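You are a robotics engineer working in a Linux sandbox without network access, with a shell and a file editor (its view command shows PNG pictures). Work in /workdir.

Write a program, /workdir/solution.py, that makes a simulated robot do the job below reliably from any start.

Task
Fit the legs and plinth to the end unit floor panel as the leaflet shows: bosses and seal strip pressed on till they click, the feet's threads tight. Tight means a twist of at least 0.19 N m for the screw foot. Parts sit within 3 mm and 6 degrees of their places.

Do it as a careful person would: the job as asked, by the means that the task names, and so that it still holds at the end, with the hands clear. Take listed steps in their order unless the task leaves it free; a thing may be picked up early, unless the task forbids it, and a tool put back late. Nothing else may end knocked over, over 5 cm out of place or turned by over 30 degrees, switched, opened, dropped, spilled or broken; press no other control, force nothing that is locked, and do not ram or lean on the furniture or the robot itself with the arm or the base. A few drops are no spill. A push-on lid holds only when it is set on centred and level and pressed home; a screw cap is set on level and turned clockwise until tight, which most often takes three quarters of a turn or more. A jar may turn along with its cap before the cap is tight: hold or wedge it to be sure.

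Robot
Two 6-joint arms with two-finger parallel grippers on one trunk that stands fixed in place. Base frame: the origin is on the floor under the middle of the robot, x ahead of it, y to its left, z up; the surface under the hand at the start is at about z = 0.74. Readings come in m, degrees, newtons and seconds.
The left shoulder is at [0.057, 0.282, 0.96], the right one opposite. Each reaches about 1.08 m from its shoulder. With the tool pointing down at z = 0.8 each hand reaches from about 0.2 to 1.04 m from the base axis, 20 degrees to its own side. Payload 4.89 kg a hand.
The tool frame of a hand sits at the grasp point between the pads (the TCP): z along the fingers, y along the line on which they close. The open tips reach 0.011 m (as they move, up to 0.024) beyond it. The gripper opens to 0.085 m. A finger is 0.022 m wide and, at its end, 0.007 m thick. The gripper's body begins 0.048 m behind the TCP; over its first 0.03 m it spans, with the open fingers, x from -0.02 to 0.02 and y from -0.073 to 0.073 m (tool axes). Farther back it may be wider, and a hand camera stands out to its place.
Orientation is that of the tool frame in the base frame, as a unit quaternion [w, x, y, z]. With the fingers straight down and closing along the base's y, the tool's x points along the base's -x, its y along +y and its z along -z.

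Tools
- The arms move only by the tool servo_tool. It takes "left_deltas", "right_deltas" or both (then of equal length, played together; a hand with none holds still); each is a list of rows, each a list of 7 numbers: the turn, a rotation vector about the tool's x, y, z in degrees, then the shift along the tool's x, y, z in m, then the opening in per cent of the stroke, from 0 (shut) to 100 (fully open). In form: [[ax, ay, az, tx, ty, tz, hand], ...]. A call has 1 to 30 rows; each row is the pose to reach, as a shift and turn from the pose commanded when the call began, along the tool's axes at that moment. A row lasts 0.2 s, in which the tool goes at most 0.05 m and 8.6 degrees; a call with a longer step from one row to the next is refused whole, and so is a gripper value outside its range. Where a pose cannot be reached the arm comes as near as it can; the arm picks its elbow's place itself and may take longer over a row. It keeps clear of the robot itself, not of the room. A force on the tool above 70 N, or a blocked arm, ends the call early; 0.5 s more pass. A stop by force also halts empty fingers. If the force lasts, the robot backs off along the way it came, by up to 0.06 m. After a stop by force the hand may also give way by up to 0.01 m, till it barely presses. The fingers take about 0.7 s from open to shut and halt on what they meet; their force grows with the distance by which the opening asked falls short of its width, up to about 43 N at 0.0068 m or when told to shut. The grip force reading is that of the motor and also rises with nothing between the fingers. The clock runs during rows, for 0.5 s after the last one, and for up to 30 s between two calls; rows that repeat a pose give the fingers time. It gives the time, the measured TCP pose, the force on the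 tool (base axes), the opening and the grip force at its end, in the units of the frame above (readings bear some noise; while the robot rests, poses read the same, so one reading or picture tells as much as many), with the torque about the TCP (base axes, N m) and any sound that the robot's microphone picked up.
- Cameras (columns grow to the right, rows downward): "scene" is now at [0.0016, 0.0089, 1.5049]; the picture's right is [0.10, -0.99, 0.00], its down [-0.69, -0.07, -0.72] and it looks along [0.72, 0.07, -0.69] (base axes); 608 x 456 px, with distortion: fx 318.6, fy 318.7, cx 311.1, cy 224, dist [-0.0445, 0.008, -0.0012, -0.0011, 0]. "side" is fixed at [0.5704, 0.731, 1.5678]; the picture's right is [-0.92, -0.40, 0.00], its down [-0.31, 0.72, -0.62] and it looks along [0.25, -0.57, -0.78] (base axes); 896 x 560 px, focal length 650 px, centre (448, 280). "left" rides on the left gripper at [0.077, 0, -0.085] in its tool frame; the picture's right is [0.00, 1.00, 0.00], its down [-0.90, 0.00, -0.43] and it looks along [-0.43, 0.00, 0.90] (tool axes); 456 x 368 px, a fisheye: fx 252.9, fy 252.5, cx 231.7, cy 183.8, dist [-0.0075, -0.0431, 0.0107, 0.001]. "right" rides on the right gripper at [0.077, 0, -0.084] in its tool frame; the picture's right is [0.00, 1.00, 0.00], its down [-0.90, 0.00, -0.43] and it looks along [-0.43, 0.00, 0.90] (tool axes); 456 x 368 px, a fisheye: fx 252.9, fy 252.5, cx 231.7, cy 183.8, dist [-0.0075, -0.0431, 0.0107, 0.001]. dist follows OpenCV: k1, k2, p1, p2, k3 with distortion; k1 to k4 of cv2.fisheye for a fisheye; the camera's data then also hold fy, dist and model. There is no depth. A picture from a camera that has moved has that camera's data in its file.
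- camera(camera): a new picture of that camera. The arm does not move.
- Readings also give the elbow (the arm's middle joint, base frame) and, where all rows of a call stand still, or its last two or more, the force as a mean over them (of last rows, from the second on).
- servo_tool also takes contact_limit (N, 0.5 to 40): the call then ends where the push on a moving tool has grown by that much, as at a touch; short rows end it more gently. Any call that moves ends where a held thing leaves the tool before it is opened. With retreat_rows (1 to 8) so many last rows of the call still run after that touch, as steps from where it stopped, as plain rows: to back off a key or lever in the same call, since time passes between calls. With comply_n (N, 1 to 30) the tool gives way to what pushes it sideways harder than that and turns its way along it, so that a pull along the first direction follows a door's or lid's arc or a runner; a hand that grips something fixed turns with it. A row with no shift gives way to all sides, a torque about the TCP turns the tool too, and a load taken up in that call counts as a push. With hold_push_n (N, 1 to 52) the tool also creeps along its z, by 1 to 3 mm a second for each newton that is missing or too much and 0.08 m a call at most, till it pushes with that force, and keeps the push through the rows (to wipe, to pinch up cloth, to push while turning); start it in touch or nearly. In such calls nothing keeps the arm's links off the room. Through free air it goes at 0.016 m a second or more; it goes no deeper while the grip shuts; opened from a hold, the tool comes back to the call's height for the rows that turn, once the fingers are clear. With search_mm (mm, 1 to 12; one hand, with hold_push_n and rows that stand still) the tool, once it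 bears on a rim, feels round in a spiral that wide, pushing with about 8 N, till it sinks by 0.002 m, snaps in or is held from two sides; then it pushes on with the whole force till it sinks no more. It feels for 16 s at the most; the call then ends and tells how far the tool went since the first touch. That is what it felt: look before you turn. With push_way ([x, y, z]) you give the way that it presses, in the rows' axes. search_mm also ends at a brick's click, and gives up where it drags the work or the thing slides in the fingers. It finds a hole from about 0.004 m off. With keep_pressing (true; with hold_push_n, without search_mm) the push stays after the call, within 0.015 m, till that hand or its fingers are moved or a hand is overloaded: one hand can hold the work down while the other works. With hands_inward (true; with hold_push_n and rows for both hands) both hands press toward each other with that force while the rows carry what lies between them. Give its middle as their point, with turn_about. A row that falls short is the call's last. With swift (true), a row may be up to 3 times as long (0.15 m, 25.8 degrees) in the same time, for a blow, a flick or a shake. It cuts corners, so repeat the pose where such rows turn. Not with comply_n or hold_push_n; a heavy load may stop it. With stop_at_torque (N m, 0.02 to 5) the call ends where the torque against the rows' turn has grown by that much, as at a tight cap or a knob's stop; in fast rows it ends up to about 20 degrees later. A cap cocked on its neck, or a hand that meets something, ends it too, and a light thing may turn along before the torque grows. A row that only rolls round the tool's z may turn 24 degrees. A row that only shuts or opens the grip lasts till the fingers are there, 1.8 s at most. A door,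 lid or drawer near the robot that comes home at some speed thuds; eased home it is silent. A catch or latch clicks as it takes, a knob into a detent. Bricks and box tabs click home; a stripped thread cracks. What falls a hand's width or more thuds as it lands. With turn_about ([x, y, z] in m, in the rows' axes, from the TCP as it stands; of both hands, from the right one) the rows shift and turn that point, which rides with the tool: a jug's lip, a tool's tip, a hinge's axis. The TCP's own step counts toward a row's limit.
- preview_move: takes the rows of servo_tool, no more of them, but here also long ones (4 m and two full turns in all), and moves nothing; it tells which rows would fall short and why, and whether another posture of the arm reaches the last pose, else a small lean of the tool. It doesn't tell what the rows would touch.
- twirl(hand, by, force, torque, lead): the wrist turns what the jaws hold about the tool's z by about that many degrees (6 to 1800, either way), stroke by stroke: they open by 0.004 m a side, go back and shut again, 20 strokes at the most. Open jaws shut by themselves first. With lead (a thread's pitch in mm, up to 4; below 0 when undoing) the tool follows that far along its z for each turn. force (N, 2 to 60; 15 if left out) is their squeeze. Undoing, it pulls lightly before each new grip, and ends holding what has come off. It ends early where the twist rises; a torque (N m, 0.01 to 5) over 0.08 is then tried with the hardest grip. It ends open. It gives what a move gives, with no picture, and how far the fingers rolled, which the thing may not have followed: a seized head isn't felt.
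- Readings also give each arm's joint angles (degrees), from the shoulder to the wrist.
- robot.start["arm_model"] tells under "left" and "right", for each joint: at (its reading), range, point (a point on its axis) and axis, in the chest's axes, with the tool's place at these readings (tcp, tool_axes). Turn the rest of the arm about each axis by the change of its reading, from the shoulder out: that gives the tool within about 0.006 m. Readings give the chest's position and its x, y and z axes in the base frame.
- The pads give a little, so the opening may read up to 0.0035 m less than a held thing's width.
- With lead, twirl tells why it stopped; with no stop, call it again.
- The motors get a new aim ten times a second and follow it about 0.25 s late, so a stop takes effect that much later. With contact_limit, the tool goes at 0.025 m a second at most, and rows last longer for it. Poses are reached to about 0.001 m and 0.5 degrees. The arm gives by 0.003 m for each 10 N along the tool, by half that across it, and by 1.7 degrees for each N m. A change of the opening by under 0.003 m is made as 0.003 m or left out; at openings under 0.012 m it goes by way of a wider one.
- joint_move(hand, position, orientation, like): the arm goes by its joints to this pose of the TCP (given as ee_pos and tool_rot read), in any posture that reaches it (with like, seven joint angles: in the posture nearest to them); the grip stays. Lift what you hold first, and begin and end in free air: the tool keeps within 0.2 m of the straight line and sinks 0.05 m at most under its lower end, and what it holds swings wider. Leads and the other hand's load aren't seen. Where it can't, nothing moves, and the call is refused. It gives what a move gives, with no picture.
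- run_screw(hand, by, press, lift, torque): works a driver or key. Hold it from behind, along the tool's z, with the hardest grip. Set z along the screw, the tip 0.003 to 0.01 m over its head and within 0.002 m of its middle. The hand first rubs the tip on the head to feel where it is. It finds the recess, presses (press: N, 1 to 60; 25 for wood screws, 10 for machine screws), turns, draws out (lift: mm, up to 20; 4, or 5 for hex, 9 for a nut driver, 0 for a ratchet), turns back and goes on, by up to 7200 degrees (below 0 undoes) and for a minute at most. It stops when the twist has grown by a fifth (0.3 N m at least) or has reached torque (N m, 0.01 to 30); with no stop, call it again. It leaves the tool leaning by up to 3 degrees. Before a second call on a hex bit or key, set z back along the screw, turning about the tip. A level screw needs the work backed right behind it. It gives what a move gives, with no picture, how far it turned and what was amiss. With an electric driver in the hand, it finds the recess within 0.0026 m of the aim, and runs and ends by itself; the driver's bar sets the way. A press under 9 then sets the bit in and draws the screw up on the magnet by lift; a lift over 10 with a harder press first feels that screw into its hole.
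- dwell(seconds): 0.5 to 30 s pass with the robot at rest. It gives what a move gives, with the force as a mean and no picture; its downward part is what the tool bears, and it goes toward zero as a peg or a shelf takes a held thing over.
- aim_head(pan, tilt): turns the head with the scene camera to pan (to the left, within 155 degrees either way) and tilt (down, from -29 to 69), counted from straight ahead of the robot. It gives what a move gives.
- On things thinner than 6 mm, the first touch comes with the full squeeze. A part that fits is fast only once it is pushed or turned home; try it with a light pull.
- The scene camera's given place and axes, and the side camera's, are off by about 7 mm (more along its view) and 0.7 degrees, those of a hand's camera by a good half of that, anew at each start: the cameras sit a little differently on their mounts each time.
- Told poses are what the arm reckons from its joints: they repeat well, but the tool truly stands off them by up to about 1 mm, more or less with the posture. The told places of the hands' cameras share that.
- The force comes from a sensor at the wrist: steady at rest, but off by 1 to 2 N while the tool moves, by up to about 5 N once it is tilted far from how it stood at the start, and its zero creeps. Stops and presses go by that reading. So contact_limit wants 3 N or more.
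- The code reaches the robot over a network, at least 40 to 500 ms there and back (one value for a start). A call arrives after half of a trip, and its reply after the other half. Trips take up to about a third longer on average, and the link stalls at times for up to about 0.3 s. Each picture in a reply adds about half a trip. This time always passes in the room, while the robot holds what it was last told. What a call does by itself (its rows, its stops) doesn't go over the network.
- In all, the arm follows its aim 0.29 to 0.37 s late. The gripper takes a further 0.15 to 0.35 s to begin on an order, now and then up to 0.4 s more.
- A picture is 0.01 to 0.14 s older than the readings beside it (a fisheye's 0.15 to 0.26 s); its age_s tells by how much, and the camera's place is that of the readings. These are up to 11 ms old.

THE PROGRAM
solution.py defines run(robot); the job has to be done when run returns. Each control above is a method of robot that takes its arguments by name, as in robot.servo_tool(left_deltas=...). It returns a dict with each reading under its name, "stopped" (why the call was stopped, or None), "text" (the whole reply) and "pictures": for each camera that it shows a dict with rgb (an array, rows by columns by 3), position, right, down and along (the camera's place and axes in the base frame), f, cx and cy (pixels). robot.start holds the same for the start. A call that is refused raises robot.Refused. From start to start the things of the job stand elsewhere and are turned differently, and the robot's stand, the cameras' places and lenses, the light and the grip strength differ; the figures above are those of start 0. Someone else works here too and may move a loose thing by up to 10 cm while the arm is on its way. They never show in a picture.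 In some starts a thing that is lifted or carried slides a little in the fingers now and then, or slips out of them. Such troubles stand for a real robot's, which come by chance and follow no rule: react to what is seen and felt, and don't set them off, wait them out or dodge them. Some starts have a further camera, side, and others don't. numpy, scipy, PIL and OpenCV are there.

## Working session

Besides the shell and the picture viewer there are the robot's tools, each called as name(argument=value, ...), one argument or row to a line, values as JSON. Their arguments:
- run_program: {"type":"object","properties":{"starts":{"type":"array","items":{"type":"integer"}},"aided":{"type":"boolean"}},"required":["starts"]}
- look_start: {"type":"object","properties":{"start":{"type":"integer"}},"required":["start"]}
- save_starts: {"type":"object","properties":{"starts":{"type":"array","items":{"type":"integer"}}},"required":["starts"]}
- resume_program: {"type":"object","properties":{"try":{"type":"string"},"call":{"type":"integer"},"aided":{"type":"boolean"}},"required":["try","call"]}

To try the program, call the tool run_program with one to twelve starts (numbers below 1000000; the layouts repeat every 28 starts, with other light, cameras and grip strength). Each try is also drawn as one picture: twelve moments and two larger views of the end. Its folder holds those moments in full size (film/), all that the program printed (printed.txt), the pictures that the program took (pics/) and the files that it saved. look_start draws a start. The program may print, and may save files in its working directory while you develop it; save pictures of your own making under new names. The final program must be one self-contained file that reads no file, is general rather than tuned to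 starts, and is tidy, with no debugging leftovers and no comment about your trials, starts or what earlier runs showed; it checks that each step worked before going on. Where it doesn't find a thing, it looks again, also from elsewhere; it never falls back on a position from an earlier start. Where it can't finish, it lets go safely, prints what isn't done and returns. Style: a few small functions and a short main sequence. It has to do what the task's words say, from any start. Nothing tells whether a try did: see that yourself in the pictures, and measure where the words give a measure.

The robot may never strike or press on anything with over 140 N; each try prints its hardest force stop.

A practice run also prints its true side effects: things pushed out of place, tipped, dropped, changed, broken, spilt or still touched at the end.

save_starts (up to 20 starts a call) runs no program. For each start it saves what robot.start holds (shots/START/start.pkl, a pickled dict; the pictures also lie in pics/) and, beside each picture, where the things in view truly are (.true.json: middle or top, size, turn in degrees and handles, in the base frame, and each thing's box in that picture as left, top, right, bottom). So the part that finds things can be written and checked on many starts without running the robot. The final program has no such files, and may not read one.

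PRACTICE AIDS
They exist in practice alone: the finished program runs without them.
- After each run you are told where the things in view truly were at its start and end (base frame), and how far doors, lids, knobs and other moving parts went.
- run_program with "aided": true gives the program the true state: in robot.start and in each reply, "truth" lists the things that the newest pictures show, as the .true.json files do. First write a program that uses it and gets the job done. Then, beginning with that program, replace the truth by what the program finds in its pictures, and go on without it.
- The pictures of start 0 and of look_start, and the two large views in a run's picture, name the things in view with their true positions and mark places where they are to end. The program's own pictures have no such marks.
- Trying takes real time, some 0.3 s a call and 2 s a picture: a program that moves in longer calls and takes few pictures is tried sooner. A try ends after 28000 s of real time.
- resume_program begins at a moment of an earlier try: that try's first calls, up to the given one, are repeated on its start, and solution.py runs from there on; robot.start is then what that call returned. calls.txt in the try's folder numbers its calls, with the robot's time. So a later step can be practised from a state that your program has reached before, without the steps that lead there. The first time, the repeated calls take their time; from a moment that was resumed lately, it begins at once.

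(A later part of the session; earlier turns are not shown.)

```bash
cd /workdir && for r in 018 019 020; do echo == $r; grep -v "^    #" runs/${r}_start2/printed.txt | cut -c1-190 | head -42; done; grep -n "saved" runs/007_start2/printed.txt runs/016_start2/printed.txt
```

```text
== 018
x.3 cmd [ 559.2 -318.2 1004.8] meas [0.5589, -0.3182, 1.0047] [0.001, 0.0, 1.0, 0.0] err [-0.3  0.  -0.1  0.  -0.   0. ]
x.3 cmd [ 559.5 -318.2 1004.8] meas [0.5597, -0.3184, 1.0047] [0.001, 0.0, 1.0, 0.0] err [ 0.2 -0.2 -0.1  0.  -0.   0. ]
x.3 cmd [ 559.8 -318.2 1004.8] meas [0.5597, -0.3184, 1.0048] [0.001, 0.0, 1.0, 0.0] err [-0.1 -0.2  0.   0.  -0.   0. ]
x.3 cmd [ 560.1 -318.2 1004.8] meas [0.5597, -0.3184, 1.0047] [0.001, 0.0, 1.0, 0.0] err [-0.4 -0.2 -0.1  0.  -0.   0. ]
x.3 cmd [ 560.4 -318.2 1004.8] meas [0.5597, -0.3184, 1.0047] [0.001, 0.0, 1.0, 0.0] err [-0.7 -0.2 -0.1  0.  -0.   0. ]
x.3 cmd [ 560.7 -318.2 1004.8] meas [0.5608, -0.3185, 1.0047] [0.001, 0.0, 1.0, 0.0] err [ 0.1 -0.3 -0.1  0.  -0.   0. ]
x.3 cmd [ 561.  -318.2 1004.8] meas [0.5607, -0.3185, 1.0047] [0.001, 0.0, 1.0, 0.0] err [-0.3 -0.3 -0.1  0.  -0.   0. ]
x.3 cmd [ 561.3 -318.2 1004.8] meas [0.5607, -0.3185, 1.0047] [0.001, 0.0, 1.0, 0.0] err [-0.6 -0.3 -0.1  0.  -0.   0. ]
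rz.15 cmd [ 561.3 -318.2 1004.8] meas [0.5607, -0.3185, 1.0047] [0.001, 0.0, 1.0, 0.0] err [-0.6  -0.3  -0.1  -0.    0.    0.15]
rz.15 cmd [ 561.3 -318.2 1004.8] meas [0.5607, -0.3185, 1.0047] [0.001, 0.0, 1.0, 0.0] err [-0.6 -0.3 -0.1 -0.   0.   0.3]
rz.15 cmd [ 561.3 -318.2 1004.8] meas [0.5608, -0.3185, 1.0047] [0.001, 0.004, 1.0, 0.0] err [-0.5  -0.3  -0.1  -0.    0.   -0.01]
rz.15 cmd [ 561.3 -318.2 1004.8] meas [0.5608, -0.3185, 1.0047] [0.001, 0.004, 1.0, 0.0] err [-0.5  -0.3  -0.1  -0.    0.    0.14]
rz.15 cmd [ 561.3 -318.2 1004.8] meas [0.5608, -0.3185, 1.0047] [0.001, 0.004, 1.0, 0.0] err [-0.5  -0.3  -0.1  -0.    0.    0.29]
rz.15 cmd [ 561.3 -318.2 1004.8] meas [0.5608, -0.3185, 1.0047] [0.001, 0.009, 1.0, 0.0] err [-0.5  -0.3  -0.1  -0.    0.   -0.13]
rz.15 cmd [ 561.3 -318.2 1004.8] meas [0.5608, -0.3185, 1.0047] [0.001, 0.009, 1.0, 0.0] err [-0.5  -0.3  -0.1  -0.    0.    0.02]
rz.15 cmd [ 561.3 -318.2 1004.8] meas [0.5608, -0.3185, 1.0047] [0.001, 0.009, 1.0, 0.0] err [-0.5  -0.3  -0.1  -0.    0.    0.17]
jump cmd [ 564.04 -322.8   995.62] meas [0.5637, -0.3228, 0.9955] [0.001, 0.009, 1.0, 0.0] err [-0.34  0.   -0.12 -0.    0.    0.17]
jump cmd [ 554.37 -316.54 1003.87] meas [0.5545, -0.3164, 1.0037] [0.002, 0.009, 1.0, 0.0] err [ 0.13  0.14 -0.17 -0.   -0.11  0.17]
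jump cmd [ 556.5  -311.95 1004.75] meas [0.5565, -0.3122, 1.0047] [0.001, 0.009, 1.0, 0.0] err [-0.   -0.25 -0.05 -0.    0.    0.17]
jump cmd [ 565.2  -305.63  994.8 ] meas [0.5649, -0.3056, 0.9942] [0.001, 0.009, 1.0, 0.0] err [-0.3   0.03 -0.6  -0.    0.    0.17]
jump cmd [ 572.35 -314.96  999.39] meas [0.5724, -0.3154, 0.9991] [0.001, 0.009, 1.0, 0.0] err [ 0.05 -0.44 -0.29 -0.    0.    0.17]
jump cmd [ 565.87 -307.7  1000.22] meas [0.5656, -0.3078, 1.0005] [0.002, 0.009, 1.0, -0.001] err [-0.27 -0.1   0.28 -0.12 -0.11  0.17]
lean cmd [ 565.87 -307.7  1000.22] meas [0.5659, -0.3076, 1.0009] [-0.172, 0.139, 0.975, -0.021] err [ 0.03  0.1   0.68 -0.03  0.07 -0.02]
x.3 cmd [ 566.17 -307.7  1000.22] meas [0.5661, -0.3077, 1.0005] [-0.172, 0.14, 0.975, -0.02] err [-0.07 -0.    0.28  0.07  0.05 -0.15]
x.3 cmd [ 566.47 -307.7  1000.22] meas [0.5661, -0.3077, 1.0005] [-0.172, 0.14, 0.975, -0.02] err [-0.37 -0.    0.28  0.07  0.05 -0.15]
x.3 cmd [ 566.77 -307.7  1000.22] meas [0.567, -0.3074, 1.0003] [-0.172, 0.14, 0.975, -0.02] err [ 0.23  0.3   0.08  0.07  0.05 -0.15]
x.3 cmd [ 567.07 -307.7  1000.22] meas [0.567, -0.3074, 1.0004] [-0.172, 0.14, 0.975, -0.02] err [-0.07  0.3   0.18  0.07  0.05 -0.15]
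x.3 cmd [ 567.37 -307.7  1000.22] meas [0.567, -0.3074, 1.0003] [-0.172, 0.14, 0.975, -0.02] err [-0.37  0.3   0.08  0.07  0.05 -0.15]
x.3 cmd [ 567.67 -307.7  1000.22] meas [0.5681, -0.3079, 1.0004] [-0.172, 0.14, 0.975, -0.02] err [ 0.43 -0.2   0.18  0.07  0.05 -0.15]
x.3 cmd [ 567.97 -307.7  1000.22] meas [0.5681, -0.3079, 1.0005] [-0.172, 0.14, 0.975, -0.02] err [ 0.13 -0.2   0.28  0.07  0.05 -0.15]
x.3 cmd [ 568.27 -307.7  1000.22] meas [0.5681, -0.3079, 1.0004] [-0.172, 0.14, 0.975, -0.02] err [-0.17 -0.2   0.18  0.07  0.05 -0.15]
rz.15 cmd [ 568.27 -307.7  1000.22] meas [0.5681, -0.3079, 1.0004] [-0.172, 0.14, 0.975, -0.02] err [-0.17 -0.2   0.18  0.12  0.05 -0.01]
rz.15 cmd [ 568.27 -307.7  1000.22] meas [0.5681, -0.3079, 1.0004] [-0.172, 0.14, 0.975, -0.02] err [-0.17 -0.2   0.18  0.17  0.05  0.13]
rz.15 cmd [ 568.27 -307.7  1000.22] meas [0.5681, -0.3079, 1.0004] [-0.172, 0.14, 0.975, -0.02] err [-0.17 -0.2   0.18  0.22  0.05  0.27]
rz.15 cmd [ 568.27 -307.7  1000.22] meas [0.5681, -0.3079, 1.0004] [-0.172, 0.144, 0.974, -0.019] err [-0.17 -0.2   0.18  0.3   0.04 -0.07]
rz.15 cmd [ 568.27 -307.7  1000.22] meas [0.5681, -0.3079, 1.0004] [-0.172, 0.144, 0.974, -0.019] err [-0.17 -0.2   0.18  0.35  0.04  0.07]
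rz.15 cmd [ 568.27 -307.7  1000.22] meas [0.5681, -0.3078, 1.0005] [-0.171, 0.145, 0.974, -0.024] err [-0.17 -0.1   0.28 -0.19  0.01  0.2 ]
rz.15 cmd [ 568.27 -307.7  1000.22] meas [0.5681, -0.3079, 1.0005] [-0.172, 0.149, 0.974, -0.023] err [-0.17 -0.2   0.28 -0.09  0.09 -0.13]
rz.15 cmd [ 568.27 -307.7  1000.22] meas [0.5681, -0.3079, 1.0005] [-0.172, 0.149, 0.974, -0.024] err [-0.17 -0.2   0.28 -0.15  0.11  0.03]
both cmd [ 574.63 -310.43 1007.93] meas [0.575, -0.3103, 1.0078] [-0.175, 0.16, 0.972, -0.003] err [ 0.37  0.13 -0.13  0.01 -0.22  0.01]
both cmd [ 568.44 -311.42  999.55] meas [0.5688, -0.3113, 0.9995] [-0.189, 0.164, 0.968, -0.028] err [ 0.36  0.12 -0.05 -0.08 -0.12 -0.07]
both cmd [ 567.22 -312.36 1007.92] meas [0.5669, -0.3122, 1.0075] [-0.193, 0.15, 0.969, -0.036] err [-0.32  0.16 -0.42  0.11 -0.07  0.15]
== 019
  k1 held 0.84 [ 0.354   0.0427 -0.0064 -0.0544 -0.154  -0.1031]
  k2 held 0.87 [ 0.0741 -0.187  -0.0161  0.1779 -0.1449 -0.0919]
board 0.68 [88.42  4.92 -1.12 -0.02 -0.   -0.36]
    flat 0 [-1.25  0.09  4.22  0.36  0.54  0.09] F [ 0.  -0.1  0.8] T [0.02 0.19 0.06]
    flat 1 [ 0.91  0.74 12.31  0.45 -0.16 -0.21] F [-0.4  0.3  1.3] T [-0.07  0.05 -0.03]
    flat -1 [-0.81  0.06 12.1  -0.12  0.36  0.31] F [ 0.2  0.3 -0.1] T [-0.02  0.02 -0.02]
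    flat 2 [ 2.53 -0.12 12.46  0.12 -0.17 -0.13] F [-0.1  0.   0.4] T [0.03 0.04 0.04]
    flat -2 [-2.07  0.32 11.35  0.21 -0.11  0.12] F [0.4 0.7 0.8] T [-0.06  0.03  0.07]
  k3 held 0.86 [-0.2011  0.0135 -0.0096 -0.0325 -0.0267  0.0293]
  k4 held 0.88 [-0.2167  0.0013 -0.0165 -0.025  -0.0396 -0.0988]
board 0.73 [88.48  5.23 -1.18 -0.02  0.   -0.37]
low end [ 0.8882 -0.1947  0.8866]
    tilted 0 [ 0.08  0.18  4.33  0.29  0.06 -0.23] F [-0.1 -0.1  0.1] T [-0.01  0.05  0.05]
    tilted 1 [ 0.86 -0.39 11.   -0.37  0.02  0.16] F [ 0.3 -0.4 -0.7] T [0.04 0.05 0.03]
    tilted -1 [-0.49  0.05  5.33  0.2  -0.01 -0.32] F [0.4 0.2 0. ] T [-0.05  0.01  0.03]
    tilted 2 [ 2.16 -0.29 10.4  -0.37  0.02  0.16] F [ 0.1  0.2 -0.4] T [-0.03  0.05  0.01]
    tilted -2 [-1.71 -0.62 10.85  0.04  0.01 -0.48] F [-0.2 -0.4  1.7] T [-0.3   0.    0.03]
== saved strip call 410 t 797.1
== 020
    flat -0.3 [-0.55  0.19  5.02 -0.05  0.1   0.22] F [ 0.2  0.7 -0.5] T [-0.08  0.1   0.02]
    push 6 [-0.71  0.16  4.04  0.51  0.51  0.1 ] F [-1.8  0.   5.9] T [0.2  0.37 0.02]
    push 12 [-0.51  0.16  3.84  0.51  0.51  0.1 ] F [-1.5  0.1 12. ] T [0.19 0.47 0.04]
    push 18 [-0.17  0.05  2.57  0.27  0.27  0.08] F [-2.7 -0.7 17.5] T [0.41 0.4  0.05]
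    relaxed [-0.17  0.05  2.67  0.27  0.27  0.08] F [ 0.  -0.1  2.7] T [ 0.13  0.13 -0.03]
    dragged [-0.58 -3.05  2.47  0.27  0.11  0.07] F [0.  2.8 2.7] T [ 0.02  0.01 -0.02]
      true plinth peg ring [0.845, -0.155, 0.806] yaw -90.0 tilt 0
      true plinth peg ring [0.846, 0.054, 0.806] yaw -90.0 tilt 0
      true notched plinth board [0.881, -0.05, 0.828] yaw -90.0 tilt 0
      true plinth vent grille [0.889, -0.05, 0.873] yaw -90.0 tilt 0
  after k1 0.9433 [-1.69 -0.08  2.57 -0.27 -0.09 -0.25]
      true notched plinth board [0.881, -0.05, 0.828] yaw -90.0 tilt 0
      true plinth vent grille [0.889, -0.05, 0.873] yaw -90.0 tilt 0
== saved strip call 423 t 816.7
k2 reach screw foot right cost 0.0 score 0.70 moved [-0.0773  0.6258 -0.1058 -0.0004  0.0007  0.0066] at [ 0.7474 -0.2643  0.7395]
  width 0.0557 off [-0.6534 -0.1072 -0.8582] [-0.6 -0.1  2.7]
lean 180.0
  k3 held 0.66 [-0.12  0.34  0.01 -0.12  1.93  0.02]
  assembly 0.74 [ 0.99  1.3  -0.88  0.02 -0.01  0.02]
   above [ 0.87 -0.1  39.48] F [0.1 0.2 0.2] T [-0.02  0.03  0.01] w 0.0557
   probe 0 0 [-0.92  0.25 12.88] F [-0.6  0.   1.5] T [-0.01  0.22  0.01] w 0.0557
   push [-0.71  0.12 12.79] F [-0.8 -0.2  4.2] T [-0.01  0.25  0.02] w 0.0557
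      true leg tube [0.834, 0.054, 0.828] yaw 80.0 tilt 0
      true leg tube [0.739, 0.055, 0.828] yaw -127.0 tilt 0
      true leg tube [0.833, -0.155, 0.828] yaw 16.0 tilt 0
      true leg tube [0.738, -0.155, 0.828] yaw 171.0 tilt 0
== saved foot in call 439 t 847.1
runs/007_start2/printed.txt:28:== saved survey call 27 t 56.4
runs/007_start2/printed.txt:123:== saved leg boss call 84 t 189.2
runs/007_start2/printed.txt:218:== saved leg tube call 142 t 313.8
runs/016_start2/printed.txt:79:== saved rings call 273 t 596.3
runs/016_start2/printed.txt:92:== saved board call 289 t 628.4
runs/016_start2/printed.txt:137:== saved grille call 331 t 693.0
runs/016_start2/printed.txt:145:== saved strip above call 342 t 713.5
runs/016_start2/printed.txt:157:== saved strip call 353 t 730.1
```

```bash
cd /workdir && grep -v "^    #" runs/016_start2/printed.txt | cut -c1-170 | head -90; grep -v "^    #" runs/007_start2/printed.txt | cut -c1-170 | sed -n 8,45p
```

```text
k1 reach peg ring right cost 3.9 score 0.00 moved [-0.32 -0.75  0.    0.   -0.   -1.75] at [ 0.7333 -0.4342  0.7398]
TROUBLE the peg ring is not where it was
panel still there? 0.72 [ 0.4001 -0.4794  0.0163  0.0024 -0.0053 -0.044 ]
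  still there? plinth board 0.50
  still there? screw foot 0.82
  still there? screw foot 0.75
  still there? screw foot 0.71
  still there? screw foot 0.69
  still there? peg ring 0.63
  still there? peg ring 0.00
  still there? seal strip 0.81
  still there? vent grille 0.71
  found True []
  found True [('peg ring', np.float64(0.54), [0.726, -0.368, 0.74], 0)]
  found True []
  found False []
  found False []
  found False []
k2 reach peg ring right cost 6.5 score 0.60 moved [-1.51  0.6  -0.03 -0.   -0.    0.47] at [ 0.7247 -0.3675  0.7399]
  width 0.0655 off [ 0.4484 -0.4816  0.1098] [-0.6  0.4 -0.3]
  k3 held 0.73 [-0.67 -0.2   0.04 -0.44  2.32 -0.49]
  assembly 0.82 [ 0.752   0.315   0.0368  0.0443 -0.0119  0.194 ]
   above [  0.03  -0.49 108.41] F [ 0.6 -0.2 -0.1] T [0.03 0.07 0.1 ] w 0.0655
   probe 0 0 [  0.04   0.88 101.1 ] F [ 1.  -0.3  1.3] T [-0.01  0.07  0.1 ] w 0.0655
     pushed [  0.31   0.65 100.88] F [ 1.2 -0.4  3.8] T [0.04 0.07 0.1 ] w 0.0655
   tcp-centre [ 0.0116 -0.0033  0.0229]
   probe -1 0 [ -0.32  -0.6  101.53] F [ 0.9 -0.3  1.7] T [0.01 0.1  0.1 ] w 0.0655
     pushed [ -0.09  -0.56 101.32] F [ 1.1 -0.2  4.3] T [0.07 0.12 0.1 ] w 0.0655
   tcp-centre [ 0.0116 -0.0036  0.0228]
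   probe 1 0 [  0.07   0.95 101.48] F [0.8 0.3 1.5] T [-0.03  0.05  0.1 ] w 0.0655
     pushed [  0.37   0.9  101.34] F [1.  0.3 4.1] T [-0.01  0.04  0.1 ] w 0.0655
   tcp-centre [ 0.0118 -0.0032  0.0228]
   probe 0 -1 [  0.6    0.13 101.16] F [ 0.9 -0.1 -0.1] T [0.05 0.08 0.07] w 0.0655
     pushed [ 0.68  0.06 95.18] F [0.4 0.1 0.1] T [-0.02  0.03  0.06] w 0.0655
   tcp-centre [ 0.0117 -0.0032  0.0229]
   probe 0 1 [ -0.82   0.26 101.71] F [ 1.  -0.1  1.3] T [0.05 0.14 0.11] w 0.0655
     pushed [ -0.79  -0.22 101.41] F [1.  0.6 5.7] T [0.13 0.15 0.08] w 0.0655
   tcp-centre [ 0.0116 -0.0035  0.0228]
   probe -1 -1 [ 1.1  -1.64  0.98] F [ 0.4 -0.4  1.3] T [0.04 0.05 0.08] w 0.0655
      true plinth peg ring [0.846, 0.054, 0.806] yaw -90.0 tilt 3
  after k4 0.5575 [-1.44 -0.4   0.2   0.2  -0.05 -3.07]
      true plinth peg ring [0.846, 0.054, 0.806] yaw -90.0 tilt 0
k5 reach peg ring right cost 4.7 score 0.82 moved [-0.232   0.2076 -0.052  -0.001   0.0004 -0.0337] at [ 0.667  -0.2587  0.7398]
  width 0.0415 off [-0.5802 -0.0991 -0.6306] [0.  0.1 0.7]
  k6 held 0.77 [ 0.0277  0.4534  0.0213 -0.3275  0.4169 -0.238 ]
  parked at -0.5124 [-0.6  0.5  1.4]
k7 reach peg ring right cost 3.9 score 0.67 moved [ 1.1304 -1.1051 -0.1721  0.0001 -0.0001  0.6802] at [ 0.6509 -0.2501  0.7398]
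  width 0.0655 off [-0.1366  0.6588  0.0758] [ 0.9 -0.1 -0.9]
  k8 held 0.68 [ 0.24  0.47  0.03 -0.85  1.43 -0.69]
  assembly 0.79 [ 0.38  0.43 -1.27  0.08 -0.06  0.05]
   above [ -0.29  -0.63 108.04] F [1.3 0.1 0.3] T [-0.03  0.14  0.15] w 0.0655
   probe 0 0 [  0.31   0.07 102.35] F [ 1.1 -0.7  1.5] T [0.04 0.17 0.16] w 0.0655
     pushed [ -0.03  -0.28 102.09] F [ 0.7 -0.3  4.6] T [0.01 0.24 0.13] w 0.0655
   tcp-centre [ 0.0123 -0.0054  0.0215]
   probe -1 0 [ 0.41 -1.03  2.35] F [ 0.9 -0.4  1.4] T [-0.01  0.04  0.11] w 0.0655
      true plinth peg ring [0.846, -0.155, 0.806] yaw -90.0 tilt 2
      true plinth peg ring [0.846, 0.054, 0.806] yaw -90.0 tilt 0
  after k9 0.785 [ 0.4  -0.2  -1.29  0.29  0.29 -0.34]
      true plinth peg ring [0.846, -0.156, 0.806] yaw -90.0 tilt 0
      true plinth peg ring [0.846, 0.054, 0.806] yaw -90.0 tilt 0
== saved rings call 273 t 596.3
k10 reach plinth board right cost 0.7 score 0.59 moved [ 1.98 -0.06 -0.55 -0.01  0.01  0.04] at [ 0.985  -0.1492  0.7455]
  width 0.0607 off [ 0.1921 -0.3003 -0.2063] [ 0.2  0.7 -0.8]
  k11 held 0.64 [ 0.3417 -0.3195 -0.0009  0.0071 -0.2827  0.0161]
  assembly 0.73 [ 1.61 -0.34  0.65 -0.    0.04  0.2 ]
   above [ 0.01 -1.15 24.01] F [ 0.7  0.3 -5. ] T [-0.03  0.08  0.01] w 0.0607
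   down [ 0.3281 -0.1075 -0.9953] F [1.1 0.6 0.7] T [-0.1  -0.08 -0.02] w 0.0607
  after k12 0.7194 [ 0.3205 -0.0246 -0.6153 -0.0065  0.5066  0.0218]
      true plinth peg ring [0.846, -0.156, 0.806] yaw -90.0 tilt 0
      true plinth peg ring [0.846, 0.054, 0.806] yaw -90.0 tilt 0
      true notched plinth board [0.882, -0.05, 0.828] yaw -90.0 tilt 0
== saved board call 289 t 628.4
k13 reach vent grille right cost 0.8 score 0.76 moved [0.267  1.0125 0.0114 0.0013 0.0017 0.0227] at [ 0.7358 -0.0496  0.7576]
  width 0.0221 off [ 0.0717 -0.2879  0.1877] [-0.1  0.  -0.4]
  k14 held 0.56 [ 0.6764  0.3737  0.0226  0.8212  0.178  -0.4095]
  assembly 0.75 [-1.41  2.36 -1.96 -0.   -0.14 -0.41]
  board 0.88 [-0.2499  0.7445  0.0028 -0.0021 -0.0012 -0.0545]
   above [ 0.4  -0.27 57.71] F [0.7 0.  0.1] T [-0.03  0.1   0.05] w 0.0221
   probe 0 0 [ 0.7  -0.2  50.03] F [ 0.7 -1.3  1.1] T [-0.01  0.08  0.05] w 0.0221
     pushed [ 0.77  0.03 49.86] F [-0.2 -2.7  4.6] T [0.01 0.01 0.03] w 0.0221
   tcp-centre [ 0.0005 -0.0045  0.0466]
   probe -1 0 [ 0.    0.82 50.81] F [-0.3 -0.9  0.5] T [0.03 0.01 0.03] w 0.0221
     pushed [ 0.34  0.2  50.13] F [ 0.1 -1.8  3.8] T [0.07 0.05 0.03] w 0.0221
   tcp-centre [ 0.0006 -0.0041  0.0466]
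   probe 1 0 [ 0.3  -1.37 48.11] F [ 0.6  0.  -0.2] T [-0.02  0.04  0.04] w 0.0221
     pushed [ 0.47 -1.07 47.84] F [ 0.7 -3.   4.7] T [0.05 0.1  0.05] w 0.0221
   tcp-centre [ 0.0004 -0.0043  0.0466]
   probe 0 -1 [-1.03 -0.61 51.93] F [0.3 0.4 0.2] T [-0.01  0.08  0.03] w 0.0221
     pushed [-1.   -0.67 51.61] F [0.1 0.9 5. ] T [-0.18  0.03  0.04] w 0.0221
   tcp-centre [ 0.0002 -0.0039  0.0466]
   above [ 0.15  1.05 14.05] F [ 0.  -0.3  0.5] w 0.042
   touch [ 0.48   -0.089   1.1762] F [-0.6  0.1  1.7] w 0.042
   push [0.3005 0.0241 0.1194] F [-7.2  7.1 30.6] w 0.042
  after 0.6774 [ 0.0741 -0.0251  0.1362  0.2524  0.1152 -0.0001]
pick leg boss left score 0.6956 moved [-0.0434 -0.3717 -0.0334] at [0.9363 0.2673 0.7577]
  width 0.042 off [ 0.3754  0.1476 -0.3588] [-0.1  0.   0.4]
  lifted 0.042 [-0.1 -0.1 -0.6]
  held 0.6824 [-0.4988  0.0054  0.1165 -0.0346 -1.1876 -0.0001]
  panel 0.8628 [ 0.2914 -0.4154  0.1505  0.0022 -0.0116 -0.1575]
   above [-0.11 -0.07 14.9 ] F [-0.1 -0.1 -0.2] w 0.042
   touch [ 0.99 -0.17  1.6 ] F [-0.7  0.3  1. ] w 0.042
   push [ 0.6125 -0.0981  0.2074] F [-7.2  5.3 30.4] w 0.042
  after 0.7318 [-0.5179  0.4138  0.6867 -0.0432 -0.4674  0.0002]
pick leg boss left score 0.7354 moved [-0.2193  0.5062 -0.0272] at [0.8542 0.1837 0.7578]
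  width 0.042 off [ 0.2538 -0.0977  0.1747] [0.1 0.  0.2]
  lifted 0.042 [ 0.  -0.2 -0.5]
  held 0.6995 [-0.28  0.03 -0.05 -0.11 -1.28 -0.  ]
  panel 0.8931 [ 0.1339  0.4229  0.0947 -0.0055 -0.0025 -0.0486]
   above [-0.54  0.48 13.49] F [0.1 0.  0.1] w 0.042
   touch [ 0.94 -0.74  1.69] F [-0.2  0.2  1.6] w 0.042
   push [ 0.7698 -0.4919 -0.3097] F [-10.    4.2  30.4] w 0.042
  after 0.7849 [ 0.3593  0.2788  0.121  -0.1093 -0.3439  0.    ]
pick leg boss left score 0.7143 moved [-0.1875 -0.4352  0.0067] at [0.8541 0.2672 0.7577]
  width 0.0403 off [-0.1109  0.0662  0.2275] [0.2 0.  0.4]
  lifted 0.0403 [ 0.2  0.  -0.4]
  held 0.7158 [ 0.0006  0.2718  0.4854 -0.1907 -1.0188  0.0013]
  panel 0.5348 [ 0.3154  0.3363 -0.003  -0.0039 -0.     -0.2261]
   above [ 0.28  0.35 13.66] F [0.3 0.  0.1] w 0.0403
   touch [ 0.35 -0.41  1.26] F [0.3 0.2 1. ] w 0.0403
   push [ 0.4459 -0.5188 -0.1354] F [-9.1  1.9 29.7] w 0.0403
  after 0.7153 [ 0.7179  0.2791  0.5132 -0.2187 -0.3455  0.0002]
== saved leg boss call 84 t 189.2
pick leg tube right score 0.767 moved [ 0.7196 -0.0817 -0.0523] at [0.6316 0.2213 0.7399]
  width 0.0329 off [ 0.2096 -0.3158 -0.0946] [0.6 0.4 0.7]
  lifted 0.0329 [ 0.6  0.1 -1.3]
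  held 0.8464 [-0.85 -0.1   1.86 -0.25 -0.14  0.  ]
  panel 0.959 [ 1.1386  0.64   -0.29   -0.0031  0.0022 -0.0048]
   above [-0.26 -0.19 31.48] F [-0.2  0.   0.2] w 0.0329
```

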